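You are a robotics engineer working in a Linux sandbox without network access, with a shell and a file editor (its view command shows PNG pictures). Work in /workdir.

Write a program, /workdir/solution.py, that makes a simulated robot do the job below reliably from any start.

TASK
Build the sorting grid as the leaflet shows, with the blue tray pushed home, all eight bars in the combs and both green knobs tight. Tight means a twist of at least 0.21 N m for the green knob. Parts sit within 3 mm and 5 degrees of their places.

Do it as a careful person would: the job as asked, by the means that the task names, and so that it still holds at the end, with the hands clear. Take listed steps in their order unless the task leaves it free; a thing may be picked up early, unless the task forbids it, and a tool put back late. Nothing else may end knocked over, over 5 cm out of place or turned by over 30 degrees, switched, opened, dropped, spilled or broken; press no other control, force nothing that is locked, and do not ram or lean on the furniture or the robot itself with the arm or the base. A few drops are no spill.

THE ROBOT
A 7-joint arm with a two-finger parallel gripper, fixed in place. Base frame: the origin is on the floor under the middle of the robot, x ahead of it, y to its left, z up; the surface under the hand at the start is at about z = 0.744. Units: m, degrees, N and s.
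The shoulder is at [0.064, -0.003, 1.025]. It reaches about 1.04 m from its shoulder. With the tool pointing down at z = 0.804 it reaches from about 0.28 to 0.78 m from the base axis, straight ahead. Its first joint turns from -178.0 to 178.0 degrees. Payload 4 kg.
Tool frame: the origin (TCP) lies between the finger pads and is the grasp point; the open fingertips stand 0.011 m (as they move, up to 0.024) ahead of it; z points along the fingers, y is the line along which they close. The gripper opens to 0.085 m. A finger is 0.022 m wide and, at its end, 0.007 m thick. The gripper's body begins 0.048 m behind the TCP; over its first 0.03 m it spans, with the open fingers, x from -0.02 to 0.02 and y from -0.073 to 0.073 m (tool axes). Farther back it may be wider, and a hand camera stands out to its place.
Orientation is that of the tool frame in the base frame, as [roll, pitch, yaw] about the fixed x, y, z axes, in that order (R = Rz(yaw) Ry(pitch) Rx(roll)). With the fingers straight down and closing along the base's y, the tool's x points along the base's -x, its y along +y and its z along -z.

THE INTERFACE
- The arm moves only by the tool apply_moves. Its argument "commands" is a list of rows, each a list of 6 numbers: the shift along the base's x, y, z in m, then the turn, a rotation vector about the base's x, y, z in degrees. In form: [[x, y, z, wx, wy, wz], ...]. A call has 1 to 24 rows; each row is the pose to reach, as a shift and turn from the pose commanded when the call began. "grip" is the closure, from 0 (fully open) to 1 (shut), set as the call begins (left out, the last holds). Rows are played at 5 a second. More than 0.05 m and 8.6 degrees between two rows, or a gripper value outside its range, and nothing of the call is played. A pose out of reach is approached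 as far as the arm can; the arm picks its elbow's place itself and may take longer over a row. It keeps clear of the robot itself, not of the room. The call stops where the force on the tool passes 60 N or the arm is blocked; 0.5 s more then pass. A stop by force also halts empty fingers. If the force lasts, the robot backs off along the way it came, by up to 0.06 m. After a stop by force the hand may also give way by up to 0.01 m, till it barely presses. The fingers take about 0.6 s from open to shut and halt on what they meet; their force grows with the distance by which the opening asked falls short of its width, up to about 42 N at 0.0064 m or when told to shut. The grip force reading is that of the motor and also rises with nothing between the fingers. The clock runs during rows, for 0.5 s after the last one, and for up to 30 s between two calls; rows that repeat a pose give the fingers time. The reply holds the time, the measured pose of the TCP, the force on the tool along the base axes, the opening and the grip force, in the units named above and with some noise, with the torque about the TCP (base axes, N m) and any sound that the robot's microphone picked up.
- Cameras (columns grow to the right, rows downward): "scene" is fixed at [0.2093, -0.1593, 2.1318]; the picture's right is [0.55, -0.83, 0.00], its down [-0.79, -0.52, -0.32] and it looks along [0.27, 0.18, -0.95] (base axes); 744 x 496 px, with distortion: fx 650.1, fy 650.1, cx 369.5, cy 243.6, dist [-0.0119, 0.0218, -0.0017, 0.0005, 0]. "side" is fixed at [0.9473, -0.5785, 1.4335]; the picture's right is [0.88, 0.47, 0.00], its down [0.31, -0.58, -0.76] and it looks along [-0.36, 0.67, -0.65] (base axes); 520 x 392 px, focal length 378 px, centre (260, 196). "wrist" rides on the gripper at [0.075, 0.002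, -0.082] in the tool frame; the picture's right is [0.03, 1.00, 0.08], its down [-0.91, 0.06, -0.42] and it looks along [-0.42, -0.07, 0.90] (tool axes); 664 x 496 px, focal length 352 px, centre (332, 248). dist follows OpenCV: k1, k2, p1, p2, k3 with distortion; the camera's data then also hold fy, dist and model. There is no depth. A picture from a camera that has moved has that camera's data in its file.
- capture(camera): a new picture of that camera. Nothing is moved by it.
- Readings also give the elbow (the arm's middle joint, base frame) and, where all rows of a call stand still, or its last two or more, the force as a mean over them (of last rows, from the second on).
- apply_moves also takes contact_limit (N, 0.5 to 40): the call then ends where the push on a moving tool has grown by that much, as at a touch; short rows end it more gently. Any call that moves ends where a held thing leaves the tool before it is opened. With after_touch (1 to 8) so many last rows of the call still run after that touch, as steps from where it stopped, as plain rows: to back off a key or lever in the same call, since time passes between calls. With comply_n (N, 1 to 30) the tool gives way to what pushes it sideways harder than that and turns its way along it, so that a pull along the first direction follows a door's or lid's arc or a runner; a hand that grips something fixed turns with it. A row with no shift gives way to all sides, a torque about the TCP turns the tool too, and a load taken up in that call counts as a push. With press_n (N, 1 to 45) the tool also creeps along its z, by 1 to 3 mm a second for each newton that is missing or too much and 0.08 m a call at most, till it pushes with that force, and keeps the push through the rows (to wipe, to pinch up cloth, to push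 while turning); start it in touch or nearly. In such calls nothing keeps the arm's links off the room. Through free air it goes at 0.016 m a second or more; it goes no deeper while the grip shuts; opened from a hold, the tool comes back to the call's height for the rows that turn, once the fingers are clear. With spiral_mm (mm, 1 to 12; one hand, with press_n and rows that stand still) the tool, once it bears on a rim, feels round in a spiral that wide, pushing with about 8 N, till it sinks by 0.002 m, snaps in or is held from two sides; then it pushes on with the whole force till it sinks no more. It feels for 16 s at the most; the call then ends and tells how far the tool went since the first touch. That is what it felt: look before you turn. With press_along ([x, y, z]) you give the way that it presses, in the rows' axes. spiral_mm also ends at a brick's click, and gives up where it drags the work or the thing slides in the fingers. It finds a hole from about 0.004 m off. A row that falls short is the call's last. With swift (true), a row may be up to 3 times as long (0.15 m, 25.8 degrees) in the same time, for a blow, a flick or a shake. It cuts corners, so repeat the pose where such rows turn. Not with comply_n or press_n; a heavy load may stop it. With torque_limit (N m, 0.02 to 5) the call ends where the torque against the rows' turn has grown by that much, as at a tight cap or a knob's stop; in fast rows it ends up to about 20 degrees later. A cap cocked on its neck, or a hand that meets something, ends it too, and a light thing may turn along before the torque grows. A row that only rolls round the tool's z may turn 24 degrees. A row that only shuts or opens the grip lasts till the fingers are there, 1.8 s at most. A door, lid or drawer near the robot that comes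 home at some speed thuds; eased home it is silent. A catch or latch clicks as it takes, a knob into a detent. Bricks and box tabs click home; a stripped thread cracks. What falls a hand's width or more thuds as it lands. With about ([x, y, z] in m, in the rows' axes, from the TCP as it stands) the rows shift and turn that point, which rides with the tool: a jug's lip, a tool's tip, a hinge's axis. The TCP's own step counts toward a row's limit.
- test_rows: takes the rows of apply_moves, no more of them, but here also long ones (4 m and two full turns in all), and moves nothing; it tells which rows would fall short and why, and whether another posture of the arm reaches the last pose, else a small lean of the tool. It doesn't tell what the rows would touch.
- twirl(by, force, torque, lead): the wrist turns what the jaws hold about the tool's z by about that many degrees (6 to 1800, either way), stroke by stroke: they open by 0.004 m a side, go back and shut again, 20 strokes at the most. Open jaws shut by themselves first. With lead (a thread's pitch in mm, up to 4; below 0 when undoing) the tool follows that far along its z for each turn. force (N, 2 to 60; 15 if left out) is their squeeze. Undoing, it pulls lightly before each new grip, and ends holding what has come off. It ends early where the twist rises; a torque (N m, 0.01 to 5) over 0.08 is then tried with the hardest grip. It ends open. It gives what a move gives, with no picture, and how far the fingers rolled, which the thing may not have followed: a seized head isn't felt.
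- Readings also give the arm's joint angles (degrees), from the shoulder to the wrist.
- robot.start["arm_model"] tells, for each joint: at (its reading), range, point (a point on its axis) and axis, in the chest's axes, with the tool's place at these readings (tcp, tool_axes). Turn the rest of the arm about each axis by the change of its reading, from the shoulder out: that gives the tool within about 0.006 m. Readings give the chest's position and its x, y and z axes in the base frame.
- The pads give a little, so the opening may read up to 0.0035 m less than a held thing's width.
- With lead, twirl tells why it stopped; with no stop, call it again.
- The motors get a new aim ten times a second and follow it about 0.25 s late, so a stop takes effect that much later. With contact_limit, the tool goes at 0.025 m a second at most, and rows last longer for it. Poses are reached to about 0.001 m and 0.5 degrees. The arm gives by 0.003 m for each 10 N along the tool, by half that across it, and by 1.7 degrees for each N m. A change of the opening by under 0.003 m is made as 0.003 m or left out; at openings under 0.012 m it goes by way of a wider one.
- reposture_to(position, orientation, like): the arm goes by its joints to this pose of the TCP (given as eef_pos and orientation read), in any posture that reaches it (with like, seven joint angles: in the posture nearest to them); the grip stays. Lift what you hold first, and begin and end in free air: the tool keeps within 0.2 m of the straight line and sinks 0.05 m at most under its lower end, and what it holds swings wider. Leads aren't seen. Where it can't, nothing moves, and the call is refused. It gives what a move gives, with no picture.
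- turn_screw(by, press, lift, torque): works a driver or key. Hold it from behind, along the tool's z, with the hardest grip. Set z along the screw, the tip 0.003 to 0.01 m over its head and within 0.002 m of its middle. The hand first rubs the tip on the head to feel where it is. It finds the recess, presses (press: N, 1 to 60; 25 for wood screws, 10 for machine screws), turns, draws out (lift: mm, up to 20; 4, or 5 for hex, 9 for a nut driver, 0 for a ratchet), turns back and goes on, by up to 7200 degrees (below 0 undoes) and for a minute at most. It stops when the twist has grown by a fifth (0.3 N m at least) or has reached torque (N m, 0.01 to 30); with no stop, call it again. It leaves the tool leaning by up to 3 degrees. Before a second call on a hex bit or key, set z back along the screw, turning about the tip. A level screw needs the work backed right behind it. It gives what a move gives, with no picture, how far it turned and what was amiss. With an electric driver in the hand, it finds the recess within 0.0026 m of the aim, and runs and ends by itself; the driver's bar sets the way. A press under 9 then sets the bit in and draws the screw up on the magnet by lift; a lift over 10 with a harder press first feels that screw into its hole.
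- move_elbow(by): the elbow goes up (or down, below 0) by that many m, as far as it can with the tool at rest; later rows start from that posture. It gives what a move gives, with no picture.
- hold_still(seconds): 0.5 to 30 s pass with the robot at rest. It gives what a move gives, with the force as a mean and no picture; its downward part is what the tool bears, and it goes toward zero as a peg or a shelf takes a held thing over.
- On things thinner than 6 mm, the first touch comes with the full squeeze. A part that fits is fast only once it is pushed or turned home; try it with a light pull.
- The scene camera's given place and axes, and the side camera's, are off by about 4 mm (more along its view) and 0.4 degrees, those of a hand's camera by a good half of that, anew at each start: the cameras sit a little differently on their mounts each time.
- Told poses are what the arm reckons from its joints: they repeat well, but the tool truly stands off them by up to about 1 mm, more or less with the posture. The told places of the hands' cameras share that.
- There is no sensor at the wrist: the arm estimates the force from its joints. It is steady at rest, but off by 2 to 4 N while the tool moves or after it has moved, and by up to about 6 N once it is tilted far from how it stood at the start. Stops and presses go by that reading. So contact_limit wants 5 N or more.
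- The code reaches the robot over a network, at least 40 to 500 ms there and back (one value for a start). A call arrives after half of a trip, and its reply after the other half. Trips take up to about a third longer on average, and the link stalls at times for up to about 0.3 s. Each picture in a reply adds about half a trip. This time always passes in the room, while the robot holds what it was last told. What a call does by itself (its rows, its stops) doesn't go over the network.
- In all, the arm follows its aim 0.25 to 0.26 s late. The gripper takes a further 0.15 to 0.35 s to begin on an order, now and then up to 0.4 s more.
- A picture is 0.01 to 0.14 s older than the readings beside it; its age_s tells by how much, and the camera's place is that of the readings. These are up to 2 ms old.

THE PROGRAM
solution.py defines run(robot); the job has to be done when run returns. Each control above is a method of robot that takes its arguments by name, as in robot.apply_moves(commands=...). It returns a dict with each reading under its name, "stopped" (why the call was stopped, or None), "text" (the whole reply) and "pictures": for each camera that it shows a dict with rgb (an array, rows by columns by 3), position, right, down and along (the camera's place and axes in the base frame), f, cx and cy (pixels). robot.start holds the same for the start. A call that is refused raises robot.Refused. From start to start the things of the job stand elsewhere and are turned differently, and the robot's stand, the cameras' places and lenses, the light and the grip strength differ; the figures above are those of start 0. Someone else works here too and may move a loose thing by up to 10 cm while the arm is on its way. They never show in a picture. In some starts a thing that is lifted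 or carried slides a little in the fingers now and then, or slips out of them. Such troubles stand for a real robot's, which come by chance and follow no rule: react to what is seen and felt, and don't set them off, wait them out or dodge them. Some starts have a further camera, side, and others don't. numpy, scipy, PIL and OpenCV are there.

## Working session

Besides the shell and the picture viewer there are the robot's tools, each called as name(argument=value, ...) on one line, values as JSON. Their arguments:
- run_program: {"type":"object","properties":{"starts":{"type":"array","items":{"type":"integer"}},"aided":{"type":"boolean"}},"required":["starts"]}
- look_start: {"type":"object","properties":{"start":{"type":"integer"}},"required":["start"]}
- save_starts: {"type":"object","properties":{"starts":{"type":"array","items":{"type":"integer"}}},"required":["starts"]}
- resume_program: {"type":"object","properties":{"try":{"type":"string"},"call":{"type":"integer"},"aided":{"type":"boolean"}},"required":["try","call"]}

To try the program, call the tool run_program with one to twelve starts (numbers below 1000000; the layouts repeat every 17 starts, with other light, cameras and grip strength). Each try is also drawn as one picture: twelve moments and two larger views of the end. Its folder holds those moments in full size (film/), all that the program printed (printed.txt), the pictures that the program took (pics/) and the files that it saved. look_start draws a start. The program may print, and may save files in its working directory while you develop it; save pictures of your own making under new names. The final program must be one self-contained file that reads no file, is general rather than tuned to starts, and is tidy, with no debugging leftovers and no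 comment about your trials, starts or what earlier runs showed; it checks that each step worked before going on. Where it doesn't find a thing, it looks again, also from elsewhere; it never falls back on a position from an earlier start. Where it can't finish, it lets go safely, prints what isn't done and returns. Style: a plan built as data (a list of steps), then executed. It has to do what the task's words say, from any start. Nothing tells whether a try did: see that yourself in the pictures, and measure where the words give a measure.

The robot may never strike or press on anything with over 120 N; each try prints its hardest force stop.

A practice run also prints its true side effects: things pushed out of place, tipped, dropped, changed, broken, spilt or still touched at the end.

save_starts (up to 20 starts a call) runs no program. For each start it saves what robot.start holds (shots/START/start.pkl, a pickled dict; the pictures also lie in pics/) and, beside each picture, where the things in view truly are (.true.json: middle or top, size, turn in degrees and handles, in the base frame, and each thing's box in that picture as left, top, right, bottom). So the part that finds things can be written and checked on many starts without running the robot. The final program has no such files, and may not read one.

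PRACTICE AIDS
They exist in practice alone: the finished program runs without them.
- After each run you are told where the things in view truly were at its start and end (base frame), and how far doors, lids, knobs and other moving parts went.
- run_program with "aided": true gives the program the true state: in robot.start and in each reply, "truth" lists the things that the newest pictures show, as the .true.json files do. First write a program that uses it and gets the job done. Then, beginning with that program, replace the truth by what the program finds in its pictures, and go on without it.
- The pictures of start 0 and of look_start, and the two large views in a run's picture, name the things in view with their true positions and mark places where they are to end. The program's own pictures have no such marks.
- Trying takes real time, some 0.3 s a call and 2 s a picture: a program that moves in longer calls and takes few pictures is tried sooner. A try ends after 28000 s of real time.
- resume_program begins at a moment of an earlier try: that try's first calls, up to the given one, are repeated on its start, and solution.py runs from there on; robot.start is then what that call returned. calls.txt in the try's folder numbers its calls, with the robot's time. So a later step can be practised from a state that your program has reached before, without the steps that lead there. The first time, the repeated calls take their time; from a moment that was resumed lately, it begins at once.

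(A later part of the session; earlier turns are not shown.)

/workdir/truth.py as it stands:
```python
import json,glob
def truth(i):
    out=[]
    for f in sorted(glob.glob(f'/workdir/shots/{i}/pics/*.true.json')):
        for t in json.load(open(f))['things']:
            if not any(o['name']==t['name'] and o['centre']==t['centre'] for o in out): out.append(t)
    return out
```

run_program(starts=[9,10,11,12,13,14,15,16], aided=true)

```text
start 9: the program ran to its end; ended at 53 s after 35 calls; force stops 0; side effects: none; picture: runs/006_start9/film.png
truly, at the start (base frame, m): brown grid frame middle [0.596, 0.319, 0.772], turned -29.0 degrees; blue catch tray middle [0.486, 0.176, 0.749], turned -138.0 degrees; black comb middle [0.633, -0.017, 0.746], turned 67.0 degrees; yellow clamp strip middle [0.7, 0.056, 0.751], turned 41.0 degrees; grid bar middle [0.394, 0.384, 0.737], turned -40.0 degrees; grid bar middle [0.41, 0.473, 0.753], turned -38.0 degrees; grid bar middle [0.562, 0.508, 0.737], turned -36.0 degrees; grid bar middle [0.445, 0.611, 0.737], turned -155.0 degrees; black comb middle [0.227, 0.33, 0.747], turned 54.0 degrees; yellow clamp strip middle [0.279, 0.369, 0.751], turned -133.0 degrees; grid bar middle [0.755, 0.154, 0.753], turned 136.0 degrees; grid bar middle [0.934, 0.265, 0.737], turned -90.0 degrees; grid bar middle [0.881, 0.135, 0.737], turned 22.0 degrees; grid bar middle [0.788, 0.343, 0.737], turned -41.0 degrees; green knob middle [0.287, 0.514, 0.741], turned -78.0 degrees; green knob middle [0.315, 0.26, 0.749], turned 92.0 degrees
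truly, at the end (base frame, m): brown grid frame middle [0.596, 0.319, 0.772], turned -29.0 degrees; blue catch tray middle [0.486, 0.176, 0.749], turned -138.0 degrees; black comb middle [0.633, -0.017, 0.746], turned 67.0 degrees; yellow clamp strip middle [0.7, 0.056, 0.751], turned 41.0 degrees; grid bar middle [0.394, 0.384, 0.737], turned -40.0 degrees; grid bar middle [0.41, 0.473, 0.753], turned -38.0 degrees; grid bar middle [0.562, 0.508, 0.737], turned -36.0 degrees; grid bar middle [0.445, 0.611, 0.737], turned -155.0 degrees; black comb middle [0.227, 0.33, 0.747], turned 54.0 degrees; yellow clamp strip middle [0.279, 0.369, 0.751], turned -133.0 degrees; grid bar middle [0.755, 0.154, 0.753], turned 136.0 degrees; grid bar middle [0.934, 0.265, 0.737], turned -90.0 degrees; grid bar middle [0.881, 0.135, 0.737], turned 22.0 degrees; grid bar middle [0.788, 0.343, 0.737], turned -41.0 degrees; green knob middle [0.287, 0.514, 0.741], turned -78.0 degrees; green knob middle [0.315, 0.26, 0.749], turned 92.0 degrees

start 10: the program ran to its end; ended at 50 s after 35 calls; force stops 0; side effects: none; picture: runs/006_start10/film.png
truly, at the start (base frame, m): brown grid frame middle [0.61, 0.172, 0.787], turned -50.0 degrees; blue catch tray middle [0.495, 0.056, 0.763], turned -142.0 degrees; black comb middle [0.326, 0.151, 0.762], turned 28.0 degrees; yellow clamp strip middle [0.348, 0.26, 0.765], turned 54.0 degrees; grid bar middle [0.438, 0.331, 0.767], turned 133.0 degrees; grid bar middle [0.47, 0.36, 0.767], turned 133.0 degrees; grid bar middle [0.501, 0.39, 0.767], turned 133.0 degrees; grid bar middle [0.47, 0.222, 0.751], turned 37.0 degrees; black comb middle [0.593, -0.135, 0.762], turned -148.0 degrees; yellow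 clamp strip middle [0.648, -0.072, 0.765], turned 43.0 degrees; grid bar middle [0.721, -0.025, 0.767], turned 122.0 degrees; grid bar middle [0.758, -0.001, 0.767], turned -58.0 degrees; grid bar middle [0.839, -0.12, 0.751], turned -97.0 degrees; grid bar middle [0.704, 0.102, 0.751], turned 40.0 degrees; green knob middle [0.507, 0.509, 0.755], turned -24.0 degrees; green knob middle [0.699, -0.282, 0.755], turned 48.0 degrees
truly, at the end (base frame, m): brown grid frame middle [0.61, 0.172, 0.787], turned -50.0 degrees; blue catch tray middle [0.495, 0.056, 0.763], turned -142.0 degrees; black comb middle [0.326, 0.151, 0.762], turned 28.0 degrees; yellow clamp strip middle [0.348, 0.26, 0.765], turned 54.0 degrees; grid bar middle [0.438, 0.331, 0.767], turned 133.0 degrees; grid bar middle [0.47, 0.36, 0.767], turned 133.0 degrees; grid bar middle [0.501, 0.39, 0.767], turned 133.0 degrees; grid bar middle [0.47, 0.222, 0.751], turned 37.0 degrees; black comb middle [0.593, -0.135, 0.762], turned -148.0 degrees; yellow clamp strip middle [0.648, -0.072, 0.765], turned 43.0 degrees; grid bar middle [0.721, -0.025, 0.767], turned 122.0 degrees; grid bar middle [0.758, -0.001, 0.767], turned -58.0 degrees; grid bar middle [0.839, -0.12, 0.751], turned -97.0 degrees; grid bar middle [0.704, 0.102, 0.751], turned 40.0 degrees; green knob middle [0.507, 0.509, 0.755], turned -24.0 degrees; green knob middle [0.699, -0.282, 0.755], turned 48.0 degrees

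start 11: the program ran to its end; ended at 51 s after 35 calls; force stops 0; side effects: none; picture: runs/006_start11/film.png
truly, at the start (base frame, m): brown grid frame middle [0.232, 0.577, 0.774], turned 0.0 degrees; blue catch tray middle [0.211, 0.369, 0.751], turned 88.0 degrees; black comb middle [-0.047, 0.317, 0.75], turned -85.0 degrees; yellow clamp strip middle [0.012, 0.418, 0.754], turned 92.0 degrees; grid bar middle [-0.01, 0.495, 0.755], turned -169.0 degrees; grid bar middle [-0.018, 0.535, 0.755], turned -169.0 degrees; grid bar middle [0.096, 0.556, 0.74], turned -89.0 degrees; grid bar middle [-0.121, 0.665, 0.74], turned 46.0 degrees; black comb middle [0.415, 0.337, 0.75], turned -74.0 degrees; yellow clamp strip middle [0.414, 0.396, 0.754], turned 97.0 degrees; grid bar middle [0.472, 0.672, 0.744], turned -115.0 degrees; grid bar middle [0.604, 0.366, 0.74], turned -108.0 degrees; grid bar middle [0.426, 0.463, 0.74], turned -9.0 degrees; grid bar middle [0.576, 0.551, 0.74], turned 87.0 degrees; green knob middle [-0.147, 0.349, 0.744], turned 168.0 degrees; green knob middle [0.278, 0.465, 0.744], turned 176.0 degrees
truly, at the end (base frame, m): brown grid frame middle [0.232, 0.577, 0.774], turned 0.0 degrees; blue catch tray middle [0.211, 0.369, 0.751], turned 88.0 degrees; black comb middle [-0.047, 0.317, 0.75], turned -85.0 degrees; yellow clamp strip middle [0.012, 0.418, 0.754], turned 92.0 degrees; grid bar middle [-0.01, 0.495, 0.755], turned -169.0 degrees; grid bar middle [-0.018, 0.535, 0.755], turned -169.0 degrees; grid bar middle [0.096, 0.556, 0.74], turned -89.0 degrees; grid bar middle [-0.121, 0.665, 0.74], turned 46.0 degrees; black comb middle [0.415, 0.337, 0.75], turned -74.0 degrees; yellow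 clamp strip middle [0.414, 0.396, 0.754], turned 97.0 degrees; grid bar middle [0.472, 0.672, 0.744], turned -115.0 degrees; grid bar middle [0.604, 0.366, 0.74], turned -108.0 degrees; grid bar middle [0.426, 0.463, 0.74], turned -9.0 degrees; grid bar middle [0.576, 0.551, 0.74], turned 87.0 degrees; green knob middle [-0.147, 0.349, 0.744], turned 168.0 degrees; green knob middle [0.278, 0.465, 0.744], turned 176.0 degrees

start 12: the program ran to its end; ended at 47 s after 35 calls; force stops 0; side effects: none; picture: runs/006_start12/film.png
truly, at the start (base frame, m): brown grid frame middle [0.64, 0.255, 0.779], turned 44.0 degrees; blue catch tray middle [0.48, 0.145, 0.756], turned 45.0 degrees; black comb middle [0.282, 0.3, 0.755], turned 31.0 degrees; yellow clamp strip middle [0.359, 0.327, 0.758], turned 48.0 degrees; grid bar middle [0.515, 0.381, 0.754], turned -36.0 degrees; grid bar middle [0.324, 0.504, 0.744], turned 105.0 degrees; grid bar middle [0.477, 0.472, 0.76], turned 132.0 degrees; grid bar middle [0.508, 0.5, 0.76], turned 131.0 degrees; black comb middle [0.553, -0.03, 0.755], turned 36.0 degrees; yellow clamp strip middle [0.649, 0.003, 0.758], turned 46.0 degrees; grid bar middle [0.828, 0.013, 0.747], turned 149.0 degrees; grid bar middle [0.726, -0.062, 0.751], turned -120.0 degrees; grid bar middle [0.704, 0.072, 0.744], turned -47.0 degrees; grid bar middle [0.911, 0.163, 0.744], turned -127.0 degrees; green knob middle [0.363, 0.211, 0.748], turned 60.0 degrees; green knob middle [0.714, -0.166, 0.748], turned -50.0 degrees
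truly, at the end (base frame, m): brown grid frame middle [0.64, 0.255, 0.779], turned 44.0 degrees; blue catch tray middle [0.48, 0.145, 0.756], turned 45.0 degrees; black comb middle [0.282, 0.3, 0.755], turned 31.0 degrees; yellow clamp strip middle [0.359, 0.327, 0.758], turned 48.0 degrees; grid bar middle [0.515, 0.381, 0.754], turned -36.0 degrees; grid bar middle [0.324, 0.504, 0.744], turned 105.0 degrees; grid bar middle [0.477, 0.472, 0.76], turned 132.0 degrees; grid bar middle [0.508, 0.5, 0.76], turned 131.0 degrees; black comb middle [0.553, -0.03, 0.755], turned 36.0 degrees; yellow clamp strip middle [0.649, 0.003, 0.758], turned 46.0 degrees; grid bar middle [0.828, 0.013, 0.747], turned 149.0 degrees; grid bar middle [0.726, -0.062, 0.751], turned -120.0 degrees; grid bar middle [0.704, 0.072, 0.744], turned -47.0 degrees; grid bar middle [0.911, 0.163, 0.744], turned -127.0 degrees; green knob middle [0.363, 0.211, 0.748], turned 60.0 degrees; green knob middle [0.714, -0.166, 0.748], turned -50.0 degrees

start 13: the program ran to its end; ended at 51 s after 35 calls; force stops 0; side effects: none; picture: runs/006_start13/film.png
truly, at the start (base frame, m): brown grid frame middle [0.576, -0.137, 0.782], turned 13.0 degrees; blue catch tray middle [0.351, -0.094, 0.757], turned 4.0 degrees; black comb middle [0.324, 0.117, 0.756], turned 5.0 degrees; yellow clamp strip middle [0.411, 0.122, 0.76], turned -176.0 degrees; grid bar middle [0.485, 0.222, 0.755], turned 109.0 degrees; grid bar middle [0.449, 0.087, 0.744], turned -82.0 degrees; grid bar middle [0.563, 0.192, 0.76], turned -81.0 degrees; grid bar middle [0.707, 0.186, 0.745], turned -124.0 degrees; black comb middle [0.357, -0.385, 0.756], turned -178.0 degrees; yellow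 clamp strip middle [0.452, -0.333, 0.76], turned 179.0 degrees; grid bar middle [0.491, -0.402, 0.745], turned -85.0 degrees; grid bar middle [0.647, -0.415, 0.745], turned 10.0 degrees; grid bar middle [0.631, -0.314, 0.762], turned 93.0 degrees; grid bar middle [0.534, -0.457, 0.748], turned -85.0 degrees; green knob middle [0.528, 0.02, 0.749], turned 36.0 degrees; green knob middle [0.381, -0.538, 0.749], turned 147.0 degrees
truly, at the end (base frame, m): brown grid frame middle [0.576, -0.137, 0.782], turned 13.0 degrees; blue catch tray middle [0.351, -0.094, 0.757], turned 4.0 degrees; black comb middle [0.324, 0.117, 0.756], turned 5.0 degrees; yellow clamp strip middle [0.411, 0.122, 0.76], turned -176.0 degrees; grid bar middle [0.485, 0.222, 0.755], turned 109.0 degrees; grid bar middle [0.449, 0.087, 0.744], turned -82.0 degrees; grid bar middle [0.563, 0.192, 0.76], turned -81.0 degrees; grid bar middle [0.707, 0.186, 0.745], turned -124.0 degrees; black comb middle [0.357, -0.385, 0.756], turned -178.0 degrees; yellow clamp strip middle [0.452, -0.333, 0.76], turned 179.0 degrees; grid bar middle [0.491, -0.402, 0.745], turned -85.0 degrees; grid bar middle [0.647, -0.415, 0.745], turned 10.0 degrees; grid bar middle [0.631, -0.314, 0.762], turned 93.0 degrees; grid bar middle [0.534, -0.457, 0.748], turned -85.0 degrees; green knob middle [0.528, 0.02, 0.749], turned 36.0 degrees; green knob middle [0.381, -0.538, 0.749], turned 147.0 degrees

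start 14: the program ran to its end; ended at 51 s after 35 calls; force stops 0; side effects: none; picture: runs/006_start14/film.png
truly, at the start (base frame, m): brown grid frame middle [0.517, -0.081, 0.785], turned -85.0 degrees; blue catch tray middle [0.343, -0.108, 0.76], turned -1.0 degrees; black comb middle [0.321, 0.157, 0.759], turned -179.0 degrees; yellow clamp strip middle [0.415, 0.11, 0.763], turned 1.0 degrees; grid bar middle [0.317, 0.285, 0.748], turned -7.0 degrees; grid bar middle [0.546, 0.157, 0.764], turned 97.0 degrees; grid bar middle [0.588, 0.162, 0.764], turned 97.0 degrees; grid bar middle [0.689, 0.177, 0.752], turned 175.0 degrees; black comb middle [0.302, -0.426, 0.759], turned -2.0 degrees; yellow clamp strip middle [0.41, -0.298, 0.763], turned -175.0 degrees; grid bar middle [0.648, -0.197, 0.748], turned -85.0 degrees; grid bar middle [0.532, -0.31, 0.764], turned -89.0 degrees; grid bar middle [0.495, -0.422, 0.757], turned 78.0 degrees; grid bar middle [0.681, -0.369, 0.748], turned 56.0 degrees; green knob middle [0.436, 0.264, 0.752], turned 87.0 degrees; green knob middle [0.55, -0.423, 0.752], turned -154.0 degrees
truly, at the end (base frame, m): brown grid frame middle [0.517, -0.081, 0.785], turned -85.0 degrees; blue catch tray middle [0.343, -0.108, 0.76], turned -1.0 degrees; black comb middle [0.321, 0.157, 0.759], turned -179.0 degrees; yellow clamp strip middle [0.415, 0.11, 0.763], turned 1.0 degrees; grid bar middle [0.317, 0.285, 0.748], turned -7.0 degrees; grid bar middle [0.546, 0.157, 0.764], turned 97.0 degrees; grid bar middle [0.588, 0.162, 0.764], turned 97.0 degrees; grid bar middle [0.689, 0.177, 0.752], turned 175.0 degrees; black comb middle [0.302, -0.426, 0.759], turned -2.0 degrees; yellow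 clamp strip middle [0.41, -0.298, 0.763], turned -175.0 degrees; grid bar middle [0.648, -0.197, 0.748], turned -85.0 degrees; grid bar middle [0.532, -0.31, 0.764], turned -89.0 degrees; grid bar middle [0.495, -0.422, 0.757], turned 78.0 degrees; grid bar middle [0.681, -0.369, 0.748], turned 56.0 degrees; green knob middle [0.436, 0.264, 0.752], turned 87.0 degrees; green knob middle [0.55, -0.423, 0.752], turned -154.0 degrees

start 15: the program ran to its end; ended at 52 s after 35 calls; force stops 0; side effects: none; picture: runs/006_start15/film.png
truly, at the start (base frame, m): brown grid frame middle [0.566, 0.39, 0.782], turned 143.0 degrees; blue catch tray middle [0.401, 0.247, 0.757], turned 42.0 degrees; black comb middle [0.231, 0.411, 0.755], turned 42.0 degrees; yellow clamp strip middle [0.315, 0.436, 0.758], turned 55.0 degrees; grid bar middle [0.668, 0.191, 0.762], turned 137.0 degrees; grid bar middle [0.216, 0.584, 0.745], turned -154.0 degrees; grid bar middle [0.728, 0.256, 0.762], turned 137.0 degrees; grid bar middle [0.367, 0.691, 0.745], turned 10.0 degrees; black comb middle [0.559, 0.087, 0.755], turned 58.0 degrees; yellow clamp strip middle [0.584, 0.137, 0.758], turned -121.0 degrees; grid bar middle [0.344, 0.505, 0.762], turned 138.0 degrees; grid bar middle [0.374, 0.538, 0.762], turned 138.0 degrees; grid bar middle [0.777, 0.068, 0.745], turned 75.0 degrees; grid bar middle [0.433, 0.605, 0.762], turned 138.0 degrees; green knob middle [0.168, 0.38, 0.749], turned 153.0 degrees; green knob middle [0.675, -0.039, 0.749], turned 32.0 degrees
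truly, at the end (base frame, m): brown grid frame middle [0.566, 0.39, 0.782], turned 143.0 degrees; blue catch tray middle [0.401, 0.247, 0.757], turned 42.0 degrees; black comb middle [0.231, 0.411, 0.755], turned 42.0 degrees; yellow clamp strip middle [0.315, 0.436, 0.758], turned 55.0 degrees; grid bar middle [0.668, 0.191, 0.762], turned 137.0 degrees; grid bar middle [0.216, 0.584, 0.745], turned -154.0 degrees; grid bar middle [0.728, 0.256, 0.762], turned 137.0 degrees; grid bar middle [0.367, 0.691, 0.745], turned 10.0 degrees; black comb middle [0.559, 0.087, 0.755], turned 58.0 degrees; yellow clamp strip middle [0.584, 0.137, 0.758], turned -121.0 degrees; grid bar middle [0.344, 0.505, 0.762], turned 138.0 degrees; grid bar middle [0.374, 0.538, 0.762], turned 138.0 degrees; grid bar middle [0.777, 0.068, 0.745], turned 75.0 degrees; grid bar middle [0.433, 0.605, 0.762], turned 138.0 degrees; green knob middle [0.168, 0.38, 0.749], turned 153.0 degrees; green knob middle [0.675, -0.039, 0.749], turned 32.0 degrees

start 16: the program ran to its end; ended at 48 s after 35 calls; force stops 0; side effects: none; picture: runs/006_start16/film.png
truly, at the start (base frame, m): brown grid frame middle [0.514, -0.2, 0.775], turned 84.0 degrees; blue catch tray middle [0.335, -0.199, 0.752], turned -3.0 degrees; black comb middle [0.304, 0.049, 0.752], turned 168.0 degrees; yellow clamp strip middle [0.375, -0.002, 0.756], turned 10.0 degrees; grid bar middle [0.446, 0.058, 0.741], turned -109.0 degrees; grid bar middle [0.575, 0.121, 0.741], turned -7.0 degrees; grid bar middle [0.557, 0.024, 0.756], turned 71.0 degrees; grid bar middle [0.596, 0.011, 0.756], turned 71.0 degrees; black comb middle [0.268, -0.386, 0.752], turned -16.0 degrees; yellow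 clamp strip middle [0.358, -0.377, 0.756], turned 145.0 degrees; grid bar middle [0.405, -0.587, 0.741], turned -25.0 degrees; grid bar middle [0.501, -0.392, 0.755], turned 102.0 degrees; grid bar middle [0.469, -0.53, 0.741], turned 170.0 degrees; grid bar middle [0.553, -0.434, 0.756], turned 81.0 degrees; green knob middle [0.372, 0.159, 0.745], turned -144.0 degrees; green knob middle [0.328, -0.475, 0.753], turned -65.0 degrees
truly, at the end (base frame, m): brown grid frame middle [0.514, -0.2, 0.775], turned 84.0 degrees; blue catch tray middle [0.335, -0.199, 0.752], turned -3.0 degrees; black comb middle [0.304, 0.049, 0.752], turned 168.0 degrees; yellow clamp strip middle [0.375, -0.002, 0.756], turned 10.0 degrees; grid bar middle [0.446, 0.058, 0.741], turned -109.0 degrees; grid bar middle [0.575, 0.121, 0.741], turned -7.0 degrees; grid bar middle [0.557, 0.024, 0.756], turned 71.0 degrees; grid bar middle [0.596, 0.011, 0.756], turned 71.0 degrees; black comb middle [0.268, -0.386, 0.752], turned -16.0 degrees; yellow clamp strip middle [0.358, -0.377, 0.756], turned 145.0 degrees; grid bar middle [0.405, -0.587, 0.741], turned -25.0 degrees; grid bar middle [0.501, -0.392, 0.755], turned 102.0 degrees; grid bar middle [0.469, -0.53, 0.741], turned 170.0 degrees; grid bar middle [0.553, -0.434, 0.756], turned 81.0 degrees; green knob middle [0.372, 0.159, 0.745], turned -144.0 degrees; green knob middle [0.328, -0.475, 0.753], turned -65.0 degrees
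```

```bash
cd /workdir; mkdir -p src; cat > src/10_base.py <<'E'
"""Builds the sorting grid: frame, tray, two combs, eight bars, two clamp strips, two knobs.

The parts are found by colour and outline and then measured by fitting models of their edges to
several pictures. Each part is measured again in the hand, and once more after it is put in place.
"""
import itertools

import cv2
import numpy as np
from scipy import ndimage
from scipy.spatial.transform import Rotation

MM = 0.001
X, Y, Z = np.eye(3)
TABLE_ABOUT = 0.74          # first guess only: the pictures tell the table's height
FULL_OPENING = 0.085


class Trouble(Exception):
    """A step did not work out."""


# ---------------------------------------------------------------------------- geometry

def norm(v):
    return np.linalg.norm(v, axis=-1)


def unit(v):
    v = np.asarray(v, float)
    return v / (norm(v)[..., None] + 1e-12)


def level(v):
    """The horizontal part of a vector."""
    return np.asarray(v, float) * [1, 1, 0]


def heading(degrees):
    return np.array([np.cos(np.radians(degrees)), np.sin(np.radians(degrees)), 0.0])


def bearing(v):
    return np.degrees(np.arctan2(v[1], v[0]))


def wrap(degrees):
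    return (degrees + 180) % 360 - 180


def angle_between(a, b):
    return np.degrees(np.arccos(np.clip(unit(a) @ unit(b), -1, 1)))


def rotation(vector):
    return cv2.Rodrigues(np.asarray(vector, float))[0]


def turn(axis, degrees):
    return rotation(unit(axis) * np.radians(degrees))


def rotation_vector(matrix):
    return Rotation.from_matrix(matrix).as_rotvec()


def axes(x, z):
    """Right-handed axes with this z, and x as near to the given one as can be."""
    z = unit(z)
    x = unit(x - z * (x @ z))
    return np.column_stack([x, np.cross(z, x), z])


class Pose:
    """A place and axes. pose @ pose chains them, pose @ points carries points out of the pose's frame."""

    def __init__(self, p=(0, 0, 0), R=np.eye(3)):
        self.p, self.R = np.array(p, float), np.array(R, float)
        self.x, self.y, self.z = self.R.T

    def __matmul__(self, other):
        if isinstance(other, Pose):
            return Pose(self.R @ other.p + self.p, self.R @ other.R)
        return np.asarray(other, float) @ self.R.T + self.p

    def __add__(self, shift):
        return Pose(self.p + shift, self.R)

    def inverse(self):
        return Pose(-self.R.T @ self.p, self.R.T)

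    def local(self, points):
        return (points - self.p) @ self.R

    def nudged(self, twist):
        """Shifted and turned in its own axes."""
        return self @ Pose(twist[:3], rotation(twist[3:]))

    def twist_to(self, other):
        return np.r_[self.local(other.p), rotation_vector(self.R.T @ other.R)]

    def gap(self, other):
        """Distance and angle (degrees) to another pose."""
        twist = self.twist_to(other)
        return norm(twist[:3]), np.degrees(norm(twist[3:]))


def upright(p, yaw):
    return Pose(p, turn(Z, yaw))

E
cat > src/20_shapes.py <<'E'

# ---------------------------------------------------------------------------- models of the things

class Shape:
    """Solid boxes and samples along the visible edges. Built in mm, kept in m.

    An edge sample is: point, half of its stretch (a vector), and a radius. With a radius, the edge
    is the outline of a cylinder about the point, which depends on where the camera is.
    """

    def __init__(self, boxes=(), edges=(), bulk=(), step=9.0):
        boxes = np.array(boxes, float).reshape(-1, 3, 2)
        boxes.sort(axis=2)
        samples = [creases(box, boxes, step) for box in boxes] + list(edges)
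        self.edges = np.vstack(samples or [np.zeros((0, 7))]) * MM
        self.boxes = np.sort(np.vstack([boxes, np.reshape(bulk, (-1, 3, 2))]), axis=2) * MM


def line(a, b, count, radius=0.0):
    a, b = np.array(a, float), np.array(b, float)
    points = a + np.outer((np.arange(count) + 0.5) / count, b - a)
    return np.column_stack([points, np.tile((b - a) * 0.4 / count, (count, 1)), np.full(count, radius)])


def ring(centre, radius, count=12):
    way = np.array([heading(a) for a in np.arange(count) * 360 / count])
    return np.column_stack([centre + radius * way, np.cross(Z, way) * radius * 1.5 / count, np.zeros(count)])


def rod(a, b, radius, count):
    return np.vstack([line(a, b, count, radius), line(a, b, count, -radius)])


def creases(box, boxes, step):
    """Samples on those edges of a box that are still edges of all the boxes together."""
    found = []
    for along in range(3):
        u, v = (along + 1) % 3, (along + 2) % 3
        around = np.array([np.eye(3)[u] * i + np.eye(3)[v] * j for i in (-0.1, 0.1) for j in (-0.1, 0.1)])
        for i, j in itertools.product((0, 1), repeat=2):
            ends = np.zeros((2, 3))
            ends[:, along], ends[:, u], ends[:, v] = box[along], box[u, i], box[v, j]
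            samples = line(*ends, max(1, round(np.ptp(box[along]) / step)))
            probes = samples[:, None, None, :3] + around[:, None]
            filled = ((probes > boxes[..., 0]) & (probes < boxes[..., 1])).all(3).any(2).sum(1)
            found.append(samples[filled % 2 == 1])
    return np.vstack(found)

E
cat > src/30_view.py <<'E'

# ---------------------------------------------------------------------------- pictures

class Thing:
    """A model at a pose; size is its scale against the model's measures."""

    def __init__(self, kind, pose, size=1.0, shape=None):
        self.kind, self.pose, self.size = kind, pose, size
        self.shape = shape or SHAPES[kind]
        self.match = 0.0
        self.seat = None

    def at(self, pose):
        return Thing(self.kind, pose, self.size, self.shape)

    def point(self, *mm):
        return self.pose @ (np.array(mm, float) * MM * self.size)

    def boxes(self):
        return self.shape.boxes * self.size

    def corners(self):
        return self.pose @ np.array([c for box in self.boxes() for c in itertools.product(*box)])

    def radius(self):
        return norm(np.abs(self.shape.boxes).max(axis=(0, 2))) * self.size

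    def hides(self, points, eye, margin):
        """Which points lie behind the thing, grown by the margin, as seen from the eye."""
        start = self.pose.local(points)
        way = self.pose.local(eye) - start
        hidden = np.zeros(len(points), bool)
        near = norm(np.cross(start, unit(way))) < self.radius() + 2 * abs(margin)
        if near.any():
            start, way = start[near, None], way[near, None] + 1e-12
            boxes = self.boxes()
            a, b = (boxes[..., 0] - margin - start) / way, (boxes[..., 1] + margin - start) / way
            enter, leave = np.minimum(a, b).max(2), np.maximum(a, b).min(2)
            hidden[near] = ((enter < leave) & (leave > 0) & (enter < 1)).any(1)
        return hidden


class Mount:
    """How far a camera truly sits from where it is said to be, as a twist in its own axes."""

    def __init__(self, shift, degrees):
        self.twist = np.zeros(6)
        self.spread = np.r_[shift, shift, 2 * shift, np.radians([degrees] * 3)]


class View:
    """A picture with its camera. tool and hand tell where the gripper was when it was taken."""

    def __init__(self, picture, mount, tool=None, opening=None):
        self.rgb = np.asarray(picture["rgb"], np.float32)
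        frame = np.column_stack([picture["right"], picture["down"], picture["along"]])
        self.told = Pose(picture["position"], Rotation.from_matrix(frame).as_matrix())
        self.focal = np.array([picture["f"], picture.get("fy") or picture["f"]])
        self.centre = np.array([picture["cx"], picture["cy"]]) - 0.5
        self.distortion = picture.get("dist")
        self.mount, self.sway = mount, np.zeros(6)
        self.tool, self.opening = tool, opening
        self.covers = [] if tool is None else [Thing("hand", tool, shape=hand_shape(opening))]
        self.update()

    def update(self):
        self.pose = self.told.nudged(self.mount.twist + self.sway)

    def project(self, points):
        local = self.pose.local(points)
        flat = local[..., :2] / np.maximum(local[..., 2:], 1e-3)
        if self.distortion is not None:
            k1, k2, p1, p2, k3 = self.distortion[:5]
            x, y = flat[..., 0], flat[..., 1]
            r2 = np.minimum(x * x + y * y, 1.5)
            gain = 1 + r2 * (k1 + r2 * (k2 + r2 * k3))
            flat = np.stack([x * gain + 2 * p1 * x * y + p2 * (r2 + 2 * x * x),
                             y * gain + 2 * p2 * x * y + p1 * (r2 + 2 * y * y)], -1)
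        return flat * self.focal + self.centre

    def inside(self, pixels, border=3):
        return ((pixels > border) & (pixels < np.array(self.rgb.shape[1::-1]) - 1 - border)).all(-1)

    def sees(self, points, others=(), margin=1 * MM):
        seen = self.inside(self.project(points))
        for thing in (*self.covers, *others):
            if seen.any():
                seen[seen] = ~thing.hides(points[seen], self.pose.p, margin)
        return seen

    def sample(self, pixels, image=None):
        """The picture's values at these pixels, of any array shape."""
        image = self.rgb if image is None else image
        grid = np.clip(pixels, -9, 9999).astype(np.float32).reshape(len(pixels), -1, 2)
        values = cv2.remap(image, grid, None, cv2.INTER_LINEAR, borderMode=cv2.BORDER_REPLICATE)
        return values.reshape(pixels.shape[:-1] + image.shape[2:])


# ---------------------------------------------------------------------------- fitting models to pictures

class Trace:
    """The edges of one thing in one picture: for each sample, the steps in colour found across it."""

    PEAKS = 4

    def __init__(self, thing, view, others, reach):
        self.thing, self.view = thing, view
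        self.index = np.arange(len(thing.shape.edges))
        points = self.points()
        if thing.kind == "pads":
            seen = view.inside(view.project(points))
        else:
            seen = view.sees(points, [other for other in others if other is not thing])
        if thing.kind != "bar" and seen.any():
            seen[seen] = ~thing.hides(points[seen], view.pose.p, -0.15 * MM)
        stretch = thing.shape.edges[:, 3:6] * thing.size @ thing.pose.R.T
        pixels = view.project(points)
        stretch = view.project(points + stretch) - pixels
        seen &= norm(stretch) > 0.25
        self.index, pixels, stretch = self.index[seen], pixels[seen], stretch[seen]
        if len(self.index):
            self.normal = unit(stretch)[:, ::-1] * [1, -1]
            self.find_steps(pixels, stretch, reach)

    def points(self):
        edges = self.thing.shape.edges[self.index] * self.thing.size
        points = self.thing.pose @ edges[:, :3]
        if edges[:, 6].any():
            points += edges[:, 6:] * unit(np.cross(edges[:, 3:6] @ self.thing.pose.R.T, points - self.view.pose.p))
        return points

    def find_steps(self, pixels, stretch, reach):
        across = np.arange(-reach - 1.5, reach + 1.6, 0.5)
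        grid = (pixels[:, None, None] + across[:, None, None] * self.normal[:, None, None]
                + np.linspace(-1, 1, 7)[:, None] * stretch[:, None, None])
        profile = self.view.sample(grid).mean(2)
        slope = norm(ndimage.gaussian_filter1d(profile, 1.2, axis=1, order=1, mode="nearest")) * 2
        left, middle, right = slope[:, :-2], slope[:, 1:-1], slope[:, 2:]
        contrast = middle / np.sqrt(profile[:, 1:-1].mean(2) + 15)
        contrast *= (middle > left) & (middle >= right)
        contrast *= middle / (ndimage.maximum_filter1d(middle, 11, axis=1) + 1e-6)
        where = across[1:-1] + 0.25 * (right - left) / np.maximum(2 * middle - left - right, 1e-6)
        best = np.argsort(-contrast, axis=1)[:, :self.PEAKS]
        contrast = np.take_along_axis(contrast, best, 1)
        self.strength = contrast ** 2 / (contrast ** 2 + 0.5)
        self.steps = np.take_along_axis(where, best, 1).clip(-99, 99) + (pixels * self.normal).sum(1)[:, None]

    def misses(self, blur):
        """For each sample, how far off (pixels) the likeliest step lies and how far to trust that."""
        self.where = self.points()
        off = self.steps - (self.view.project(self.where) * self.normal).sum(1)[:, None]
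        weight = self.strength * np.exp(-0.5 * (off / blur) ** 2)
        total = weight.sum(1) + 1e-9
        self.best = weight.max(1)
        return (weight * off).sum(1) / total, self.best * total / (total + 0.1)

    def slopes(self):
        """Pixels across the edge for each m that a sample moves, in the base frame."""
        local = self.view.pose.local(self.where)
        sideways = self.normal * self.view.focal / local[:, 2:]
        return np.column_stack([sideways, -(sideways * local[:, :2]).sum(1) / local[:, 2]]) @ self.view.pose.R.T


def twist_slopes(pose, points, slopes):
    slopes = slopes @ pose.R
    return np.hstack([slopes, np.cross(pose.local(points), slopes)])


def spread(shift, degrees):
    """How far a pose may stray from its first guess: mm along, and degrees about, its own axes."""
    return np.r_[np.broadcast_to(shift, 3) * MM, np.radians(np.broadcast_to(degrees, 3))]


LOOSE = spread(20, 20)
STANDING = spread(20, (0.01, 0.01, 20))
SLIDING = spread((20, 20, 0.3), (0.01, 0.01, 20))
SWAY = spread(0.25, 0.04)


def fit(things, views, others=(), freedom=LOOSE, blurs=(4, 2.5, 1.5, 1), calibrate=False, fixed=()):
    """Moves the things till their edges lie on those in the pictures, and sets each one's match (0 to 1).

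    With calibrate, the cameras' mounts and the things' common size are found too; fixed then lists pairs
    of a thing that rides with the camera and its picture.
    """
    guesses = {thing: thing.pose for thing in things}
    mounts = list({view.mount: None for view in views}) if calibrate else []
    owners = [*things, *mounts, *(views if calibrate else ())]
    column = {owner: np.arange(6) + 6 * i for i, owner in enumerate(owners)}
    count = 6 * len(owners) + 1
    for blur in blurs:
        pairs = [*itertools.product(things, views), *fixed]
        traces = [Trace(thing, view, others, np.ceil(2.5 * blur + 1)) for thing, view in pairs]
        traces = [trace for trace in traces if len(trace.index)]
        for _ in range(4):
            matrix, pull = np.zeros((count, count)), np.zeros(count)
            matrix[-1, -1] = 1e2
            for owner, at in column.items():
                if isinstance(owner, Thing):
                    strayed, allowed = guesses[owner].twist_to(owner.pose), freedom
                elif isinstance(owner, Mount):
                    strayed, allowed = owner.twist, owner.spread
                else:
                    strayed, allowed = owner.sway, SWAY
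                matrix[at, at] += allowed ** -2
                pull[at] -= strayed * allowed ** -2
            for trace in traces:
                thing, view = trace.thing, trace.view
                miss, weight = trace.misses(blur)
                slopes = trace.slopes()
                blocks = []
                if thing in column:
                    blocks.append((column[thing], twist_slopes(thing.pose, trace.where, slopes)))
                if calibrate:
                    camera = -twist_slopes(view.pose, trace.where, slopes)
                    blocks += [(column[owner], camera) for owner in (view.mount, view) if owner in column]
                    if thing in column:
                        blocks.append(([count - 1], ((trace.where - thing.pose.p) * slopes).sum(1)[:, None]))
                at, rows = np.concatenate([b[0] for b in blocks]), np.hstack([b[1] for b in blocks])
                weighted = rows.T * weight / (0.7 * blur) ** 2
                matrix[np.ix_(at, at)] += weighted @ rows
                pull[at] += weighted @ miss
            change = np.linalg.solve(matrix, pull)
            for owner, at in column.items():
                if isinstance(owner, Thing):
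                    owner.pose = owner.pose.nudged(change[at])
                    owner.size *= 1 + change[-1]
                elif isinstance(owner, Mount):
                    owner.twist += change[at]
                else:
                    owner.sway += change[at]
            if calibrate:
                for _, view in pairs:
                    view.update()
    for thing in things:
        found = [trace.best for trace in traces if trace.thing is thing]
        thing.match = float(np.concatenate(found).sum() / (sum(map(len, found)) + 5)) if found else 0.0
    return traces

E
cat > dev/geo0.py <<'E'
import sys,pickle,glob; sys.path.insert(0,'/workdir')
from truth import truth
for f in ('10_base','20_shapes','30_view'): exec(open(f'/workdir/src/{f}.py').read())
np.set_printoptions(precision=3,suppress=True,linewidth=200)
def tip_ahead(w): return -0.0331+np.sqrt(0.0575**2-(w/2-0.0057)**2)
def hand_shape(w):
    t=tip_ahead(w)/MM; h=w/2/MM; B=[(-38,38,-38,38,-150,-62)]
    for s in (-1,1):
        B+=[(-11,11,s*h,s*(h+7),t-38,t),(-8,8,s*h,s*(h+13),t-45,t-8),(-19.5,19.5,s*h,s*(h+15),t-60,t-38)]
        for k in np.linspace(0,1,5):
            y=(h+25.5)*(1-k)+(56+h/7)*k; z=(t-51)*(1-k)+(-64-h*.55)*k
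            B.append((-19.5 if k else -14,19.5 if k else 14,s*h*(1-k),s*(y+7),z-12,z+7))
    return Shape(bulk=B)
def frame_shape(g):
    W,D,tp,xi,hb,tr,hr,xp,yp,rp,hp,rs,hs,hl,tb=g
    B=[(-W,W,-D,D,0,tp),(-W,-xi,-D,D,tp,hb),(xi,W,-D,D,tp,hb),(-W,W,-D,-D+tr,hl,hr),(-W,W,D-tb,D,tp,hr)]
    E=[]
    for x in (-xp,xp):
        for y,r,h in ((-yp,rp,hp),(0,rs,hs),(yp,rp,hp)):
            E+=[rod((x,y,hb),(x,y,h),r,4),ring((x,y,h),r,8)]
    return Shape(B,E)
def tray_shape(g):
    W,D,H,t,f,hw,hl,h0,h1=g
    return Shape([(-W,W,-D,D,0,f),(-W,-W+t,-D,D,f,H),(W-t,W,-D,D,f,H),(-W+t,W-t,-D,-D+t,f,H),(-W+t,W-t,D-t,D,f,H),(-hw,hw,-D-hl,-D,h0,h1)])
def comb_shape(g):
    L,y0,y1,y2,H,f,yp,r1,r2,pitch,tw,th=g
    E=[ring((x,0,H),r,16) for x,r in ((-yp,r1),(0,r2),(yp,r1))]
    return Shape([(-L,L,y0,y1,0,H),(-L,L,y1,y2,0,f)]+[(k*pitch-tw,k*pitch+tw,y1,y2,f,th) for k in range(-4,5)],E)
def strip_shape(g):
    L,y0,y2,H,yp,r1,r2=g
    return Shape([(-L,L,y0,y2,0,H)],[ring((x,0,H),r,16) for x,r in ((-yp,r1),(0,r2),(yp,r1))])
G={'frame':[97,81,3,60,43,8,56,86,50,2.7,69,4,82.6,43,8],'tray':[58.5,76,36,3,3,7,28,8,32],'comb':[71.7,-11,11,26,18.2,6,50,3.3,4.7,17.3,2,14],'strip':[71.7,-11,26,10,50,3.3,4.7]}
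F={'frame':frame_shape,'tray':tray_shape,'comb':comb_shape,'strip':strip_shape}
SHAPES={k:F[k](G[k]) for k in G}
def draw(view,things,others=(),k=2,crop=None,gam=.7):
    im=cv2.resize((255*(view.rgb[:,:,::-1]/255)**gam).astype(np.uint8),None,fx=k,fy=k,interpolation=cv2.INTER_CUBIC)
    for t in things:
        tr=Trace(t,view,others,3)
        if not len(tr.index): continue
        P=tr.points(); S=t.shape.edges[tr.index,3:6]*t.size@t.pose.R.T*.5
        for a,b in zip(view.project(P-S),view.project(P+S)):
            cv2.line(im,tuple((((a+.5)*k-.5)*16).astype(int)),tuple((((b+.5)*k-.5)*16).astype(int)),(0,0,255),1,cv2.LINE_AA,4)
    if crop: x,y,w,h=[c*k for c in crop]; im=im[y:y+h,x:x+w]
    return im
def tile(a,n): 
    a=list(a)+[a[0]*0]*(-len(a)%n); return np.vstack([np.hstack(a[i:i+n]) for i in range(0,len(a),n)])
def load(run,start,w):
    S=pickle.load(open(f'/workdir/runs/{run}/shots.pkl','rb')); s0=pickle.load(open(f'/workdir/shots/{start}/start.pkl','rb'))
    M={'wrist':Mount(.0025,.25),'scene':Mount(.004,.4),'side':Mount(.004,.4)}
    tool=Pose(s0['eef_pos'],Rotation.from_euler('xyz',s0['orientation'],degrees=True).as_matrix())
    ct=View(s0['pictures']['wrist'],M['wrist']).told.inverse()@tool
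    V=[]
    for n,c,o in S:
        v=View(o['pictures'][c],M[c])
        if c=='wrist': v=View(o['pictures'][c],M[c],v.told@ct,w)
        v.name=n; v.cam=c; V.append(v)
    return V,M
def true_things(start):
    T=truth(start); s=[t for t in T if 'frame' in t['name']][0]['size'][0]/.194; out=[]
    for t in T:
        k=t['name'].split()[-1]; c=np.array(t['centre']); p=c-Z*t['size'][2]/2
        if k=='frame': P=upright(p,t['yaw'])
        elif k=='tray': P=upright(p,t['yaw'])@Pose([0,.014*s,0])
        elif k in('comb','strip'): P=upright(p,t['yaw']+90)@Pose([0,-.0075*s,0])
        elif k=='bar': P=upright(c,t['yaw'])
        else: P=upright(p,t['yaw'])
        if k in SHAPES: out.append(Thing(k,P,s))
    return out
E
cat > dev/g1.py <<'E'
exec(open('/workdir/dev/geo0.py').read())
V,M=load('004_start0',0,.085); V=V[:25]
T=true_things(0)
for t in T: print(t.kind,t.pose.p,bearing(t.pose.x))
for t in T[4:]: t.pose=t.pose@upright([0,.015*t.size,0],180)
cv2.imwrite('v/a.png',tile([draw(V[i],T,T,2,(130,0,400,330)) for i in (3,11,15,19)],2))
E
python3 dev/g1.py
```

```text
frame [0.624 0.186 0.744] -51.999999999948
tray [0.498 0.085 0.744] 44.999999999954994
comb [0.293 0.198 0.752] -56.999999999943
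strip [0.363 0.244 0.76 ] 100.99999999989899
comb [ 0.648 -0.146  0.752] 130.99999999986898
strip [ 0.678 -0.094  0.76 ] 124.999999999875
```

View /workdir/v/a.png

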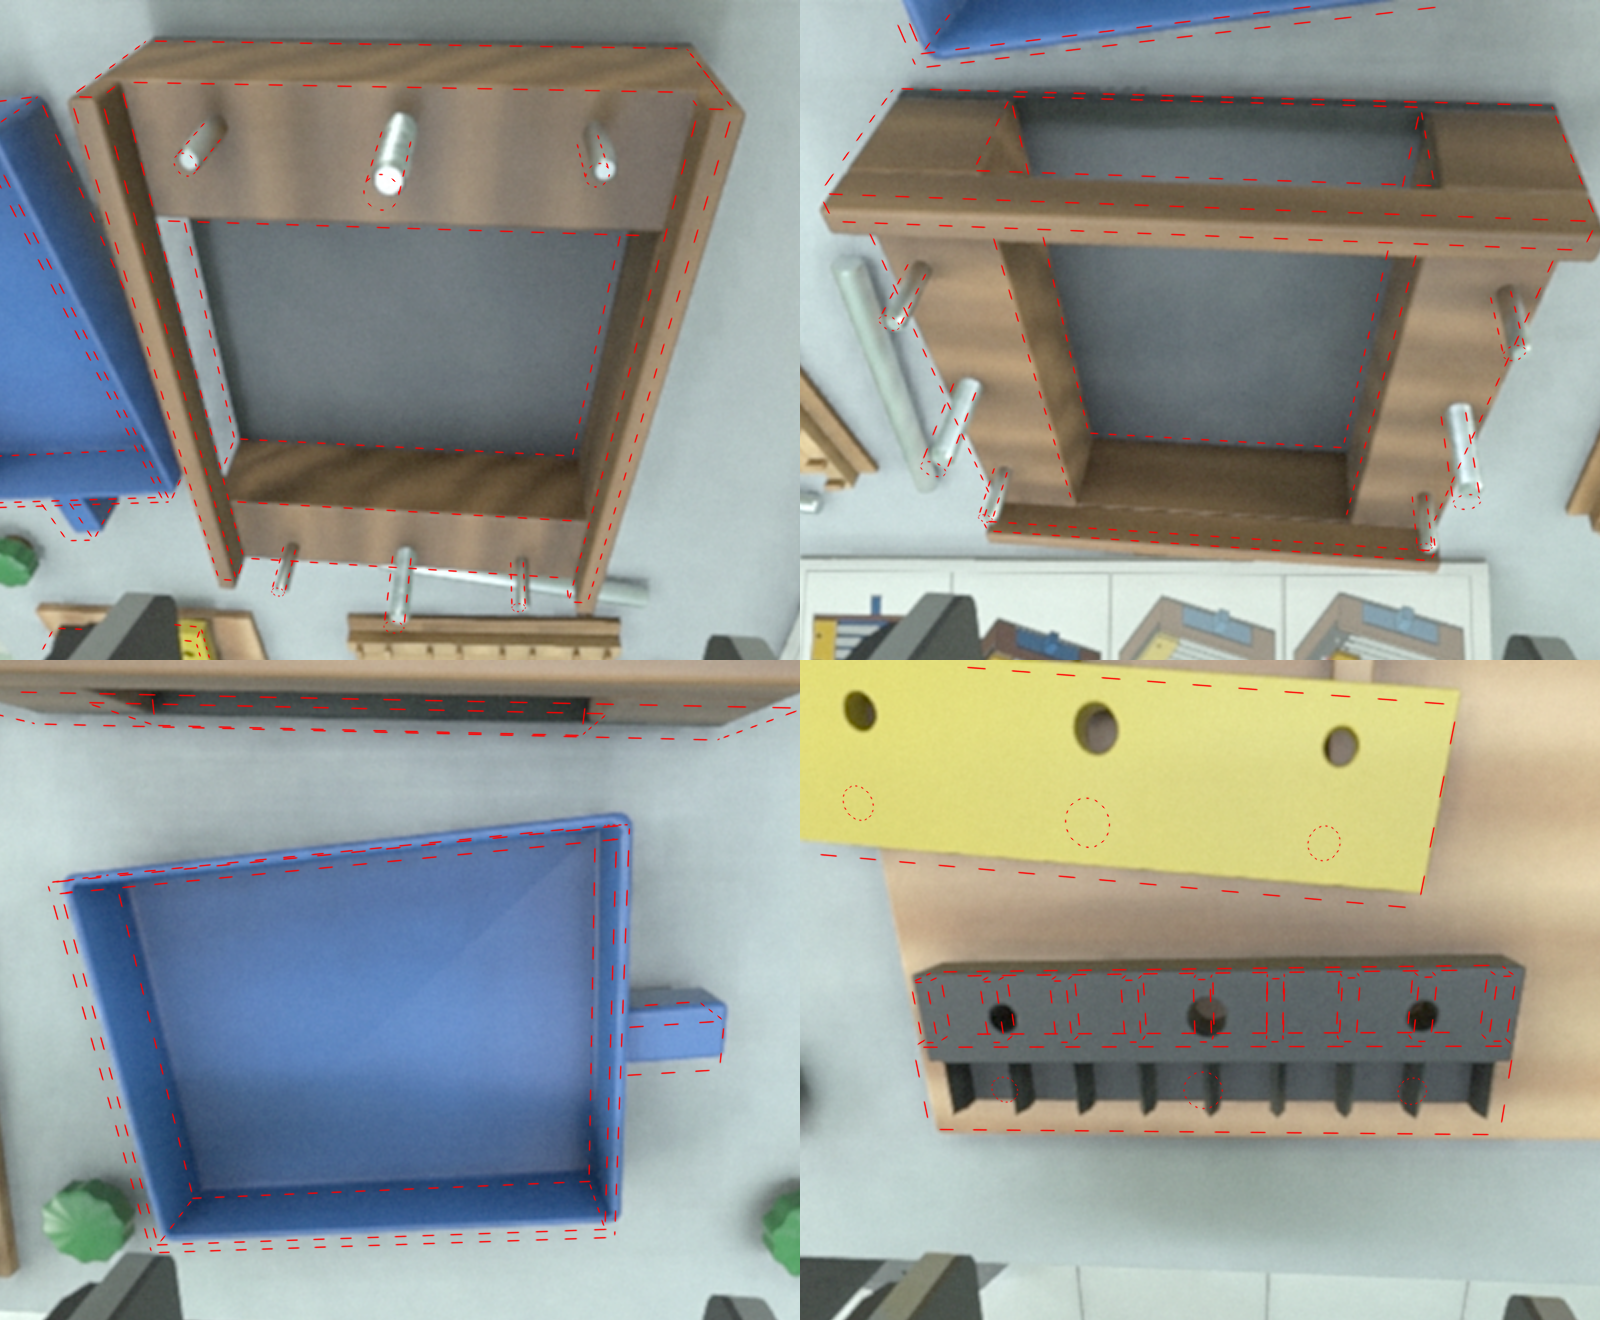

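```bash
cd /workdir; cat >> dev/geo0.py <<'E'
def shapefit(sets,kinds,blurs,frozen=(),free_scale=False,prior=2.):
    """sets: list of (things,views,others)"""
    for blur in blurs:
        TR=[[tr for t in T for v in V if getattr(t,'only',v) is v for tr in [Trace(t,v,O,np.ceil(2.5*blur+1))] if len(tr.index)] for T,V,O in sets]
        gcol={};n=0
        for k in kinds: gcol[k]=np.arange(len(G[k]))+n; n+=len(G[k])
        ng=n
        dS={k:[F[k](np.array(G[k],float)+1e-4*e) for e in np.eye(len(G[k]))] for k in kinds}
        Hg=np.eye(ng)/prior**2; bg=np.zeros(ng); back=[]
        for k,i in frozen: Hg[gcol[k][i],gcol[k][i]]=1e12
        for (T,V,O),trs in zip(sets,TR):
            own=[*T,*{v.mount:0 for v in V},*V]; col={o:np.arange(6)+6*i+ng for i,o in enumerate(own)}; n=ng+6*len(own)+1
            H=np.zeros((n,n));b=np.zeros(n); H[-1,-1]=1e2 if free_scale else 1e14
            for o,at in col.items():
                if isinstance(o,Thing): st=np.zeros(6); al=getattr(o,'free',STANDING)
                elif isinstance(o,Mount): st,al=o.twist,o.spread
                else: st,al=o.sway,SWAY
                H[at,at]+=al**-2; b[at]-=st*al**-2
            for tr in trs:
                t,v=tr.thing,tr.view; m,w=tr.misses(blur); sl=tr.slopes(); cam=-twist_slopes(v.pose,tr.where,sl)
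                bl=[(col[v.mount],cam)]
                if t.kind!='pads': bl+=[(col[t],twist_slopes(t.pose,tr.where,sl)),(col[v],cam),([n-1],((tr.where-t.pose.p)*sl).sum(1)[:,None])]
                if t.kind in kinds:
                    sh=t.shape; J=[]
                    for s in dS[t.kind]:
                        if len(s.edges)!=len(sh.edges): J.append(m*0); continue
                        t.shape=s; J.append(((tr.points()-tr.where)*sl).sum(1)/1e-4)
                    t.shape=sh; bl.append((gcol[t.kind],np.array(J).T))
                at=np.concatenate([x[0] for x in bl]); R=np.hstack([x[1] for x in bl]); Wt=R.T*w/(.7*blur)**2
                H[np.ix_(at,at)]+=Wt@R; b[at]+=Wt@m
            A=np.linalg.solve(H[ng:,ng:],np.c_[H[ng:,:ng],b[ng:]])
            Hg+=H[:ng,:ng]-H[:ng,ng:]@A[:,:-1]; bg+=b[:ng]-H[:ng,ng:]@A[:,-1]; back.append((A,col,V))
        dg=np.linalg.solve(Hg,bg)
        for k in kinds: G[k]=np.array(G[k],float)+dg[gcol[k]]; SHAPES[k]=F[k](G[k])
        for A,col,V in back:
            d=np.r_[dg,A[:,-1]-A[:,:-1]@dg]
            for o,at in col.items():
                if isinstance(o,Thing):
                    o.pose=o.pose.nudged(d[at]); o.shape=SHAPES[o.kind]
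                    if o.kind!='pads': o.size*=1+d[-1]
                elif isinstance(o,Mount): o.twist+=d[at]
                else: o.sway+=d[at]
            for v in V: v.update()
    for k in kinds:
        ms=[tr.misses(blur) for trs in TR for tr in trs if tr.thing.kind==k]; m=np.concatenate([x[0] for x in ms]); w=np.concatenate([x[1] for x in ms])
        print(k,[round(float(x),2) for x in G[k]],'rms',np.sqrt((w*m*m).sum()/w.sum()).round(3),'w',w.mean().round(2))
E
cat > dev/g1.py <<'E'
exec(open('/workdir/dev/geo0.py').read())
G['frame'][6]=61.5;G['frame'][12]=80;G['frame'][13]=42.9; G['comb'][5]=5;G['comb'][2]=10.5;G['comb'][1]=-10.5
def frame_shape(g):
    W,D,tp,xi,hb,tr,hr,xp,yp,rp,hp,rs,hs,hl,tb=g
    B=[(-W,W,-D,D,0,tp),(-W,-xi,-D,D,tp,hb),(xi,W,-D,D,tp,hb),(-W,W,-D,-D+tr,hb,hr),(-W,W,D-tb,D,tp,hr)]
    E=[]
    for x in (-xp,xp):
        for y,r,h in ((-yp,rp,hp),(0,rs,hs),(yp,rp,hp)):
            E+=[rod((x,y,hb),(x,y,h),r,4),ring((x,y,h),r,8)]
    return Shape(B,E)
def comb_shape(g):
    L,y0,y1,y2,H,f,yp,r1,r2,pitch,tw,th=g
    E=[ring((x,0,H),r,16) for x,r in ((-yp,r1),(0,r2),(yp,r1))]
    E+=[line((k*pitch+s*tw,y1,f),(k*pitch+s*tw,y2,f),1) for k in range(-4,5) for s in (-1,1) if abs(k+s)<5]
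    return Shape([(-L,L,y0,y1,0,H),(-L,L,y1,y2,0,f)],E,[(k*pitch-tw,k*pitch+tw,y1,y2,f,th) for k in range(-4,5)],step=6)
F['frame']=frame_shape;F['comb']=comb_shape
SHAPES={k:F[k](G[k]) for k in G}
V,M=load('004_start0',0,.085); V=V[:25]
T=true_things(0)
shapefit([(T,V,T)],list(G),[5,4,3,3,2,2,2,1.5,1.5,1,1,1,1,.8,.8,.8],prior=.5)
print(M['wrist'].twist*[1e3,1e3,1e3,57,57,57]); print(np.std([v.sway*[1e3,1e3,1e3,57,57,57] for v in V],0))
for t,u in zip(T,true_things(0)): print(t.kind,(t.pose.p-u.pose.p)*1e3,bearing(t.pose.x))
cv2.imwrite('v/a.png',tile([draw(V[i],T,T,2,(130,0,400,330)) for i in (3,11,15,19)],2))
E
time python3 dev/g1.py
```

```text
frame [96.53, 80.75, 6.33, 60.26, 45.63, 7.08, 63.36, 85.92, 50.02, 2.28, 71.01, 3.13, 80.72, 42.9, 7.54] rms 0.376 w 0.64Traceback (most recent call last):
  File "/workdir/dev/g1.py", line 20, in <module>
    shapefit([(T,V,T)],list(G),[5,4,3,3,2,2,2,1.5,1.5,1,1,1,1,.8,.8,.8],prior=.5)
    ~~~~~~~~^^^^^^^^^^^^^^^^^^^^^^^^^^^^^^^^^^^^^^^^^^^^^^^^^^^^^^^^^^^^^^^^^^^^^
  File "<string>", line 113, in shapefit
  File "<string>", line 150, in misses
  File "<string>", line 126, in points
IndexError: index 291 is out of bounds for axis 0 with size 284

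real	0m5.846s
user	0m5.945s
sys	0m0.132s
```

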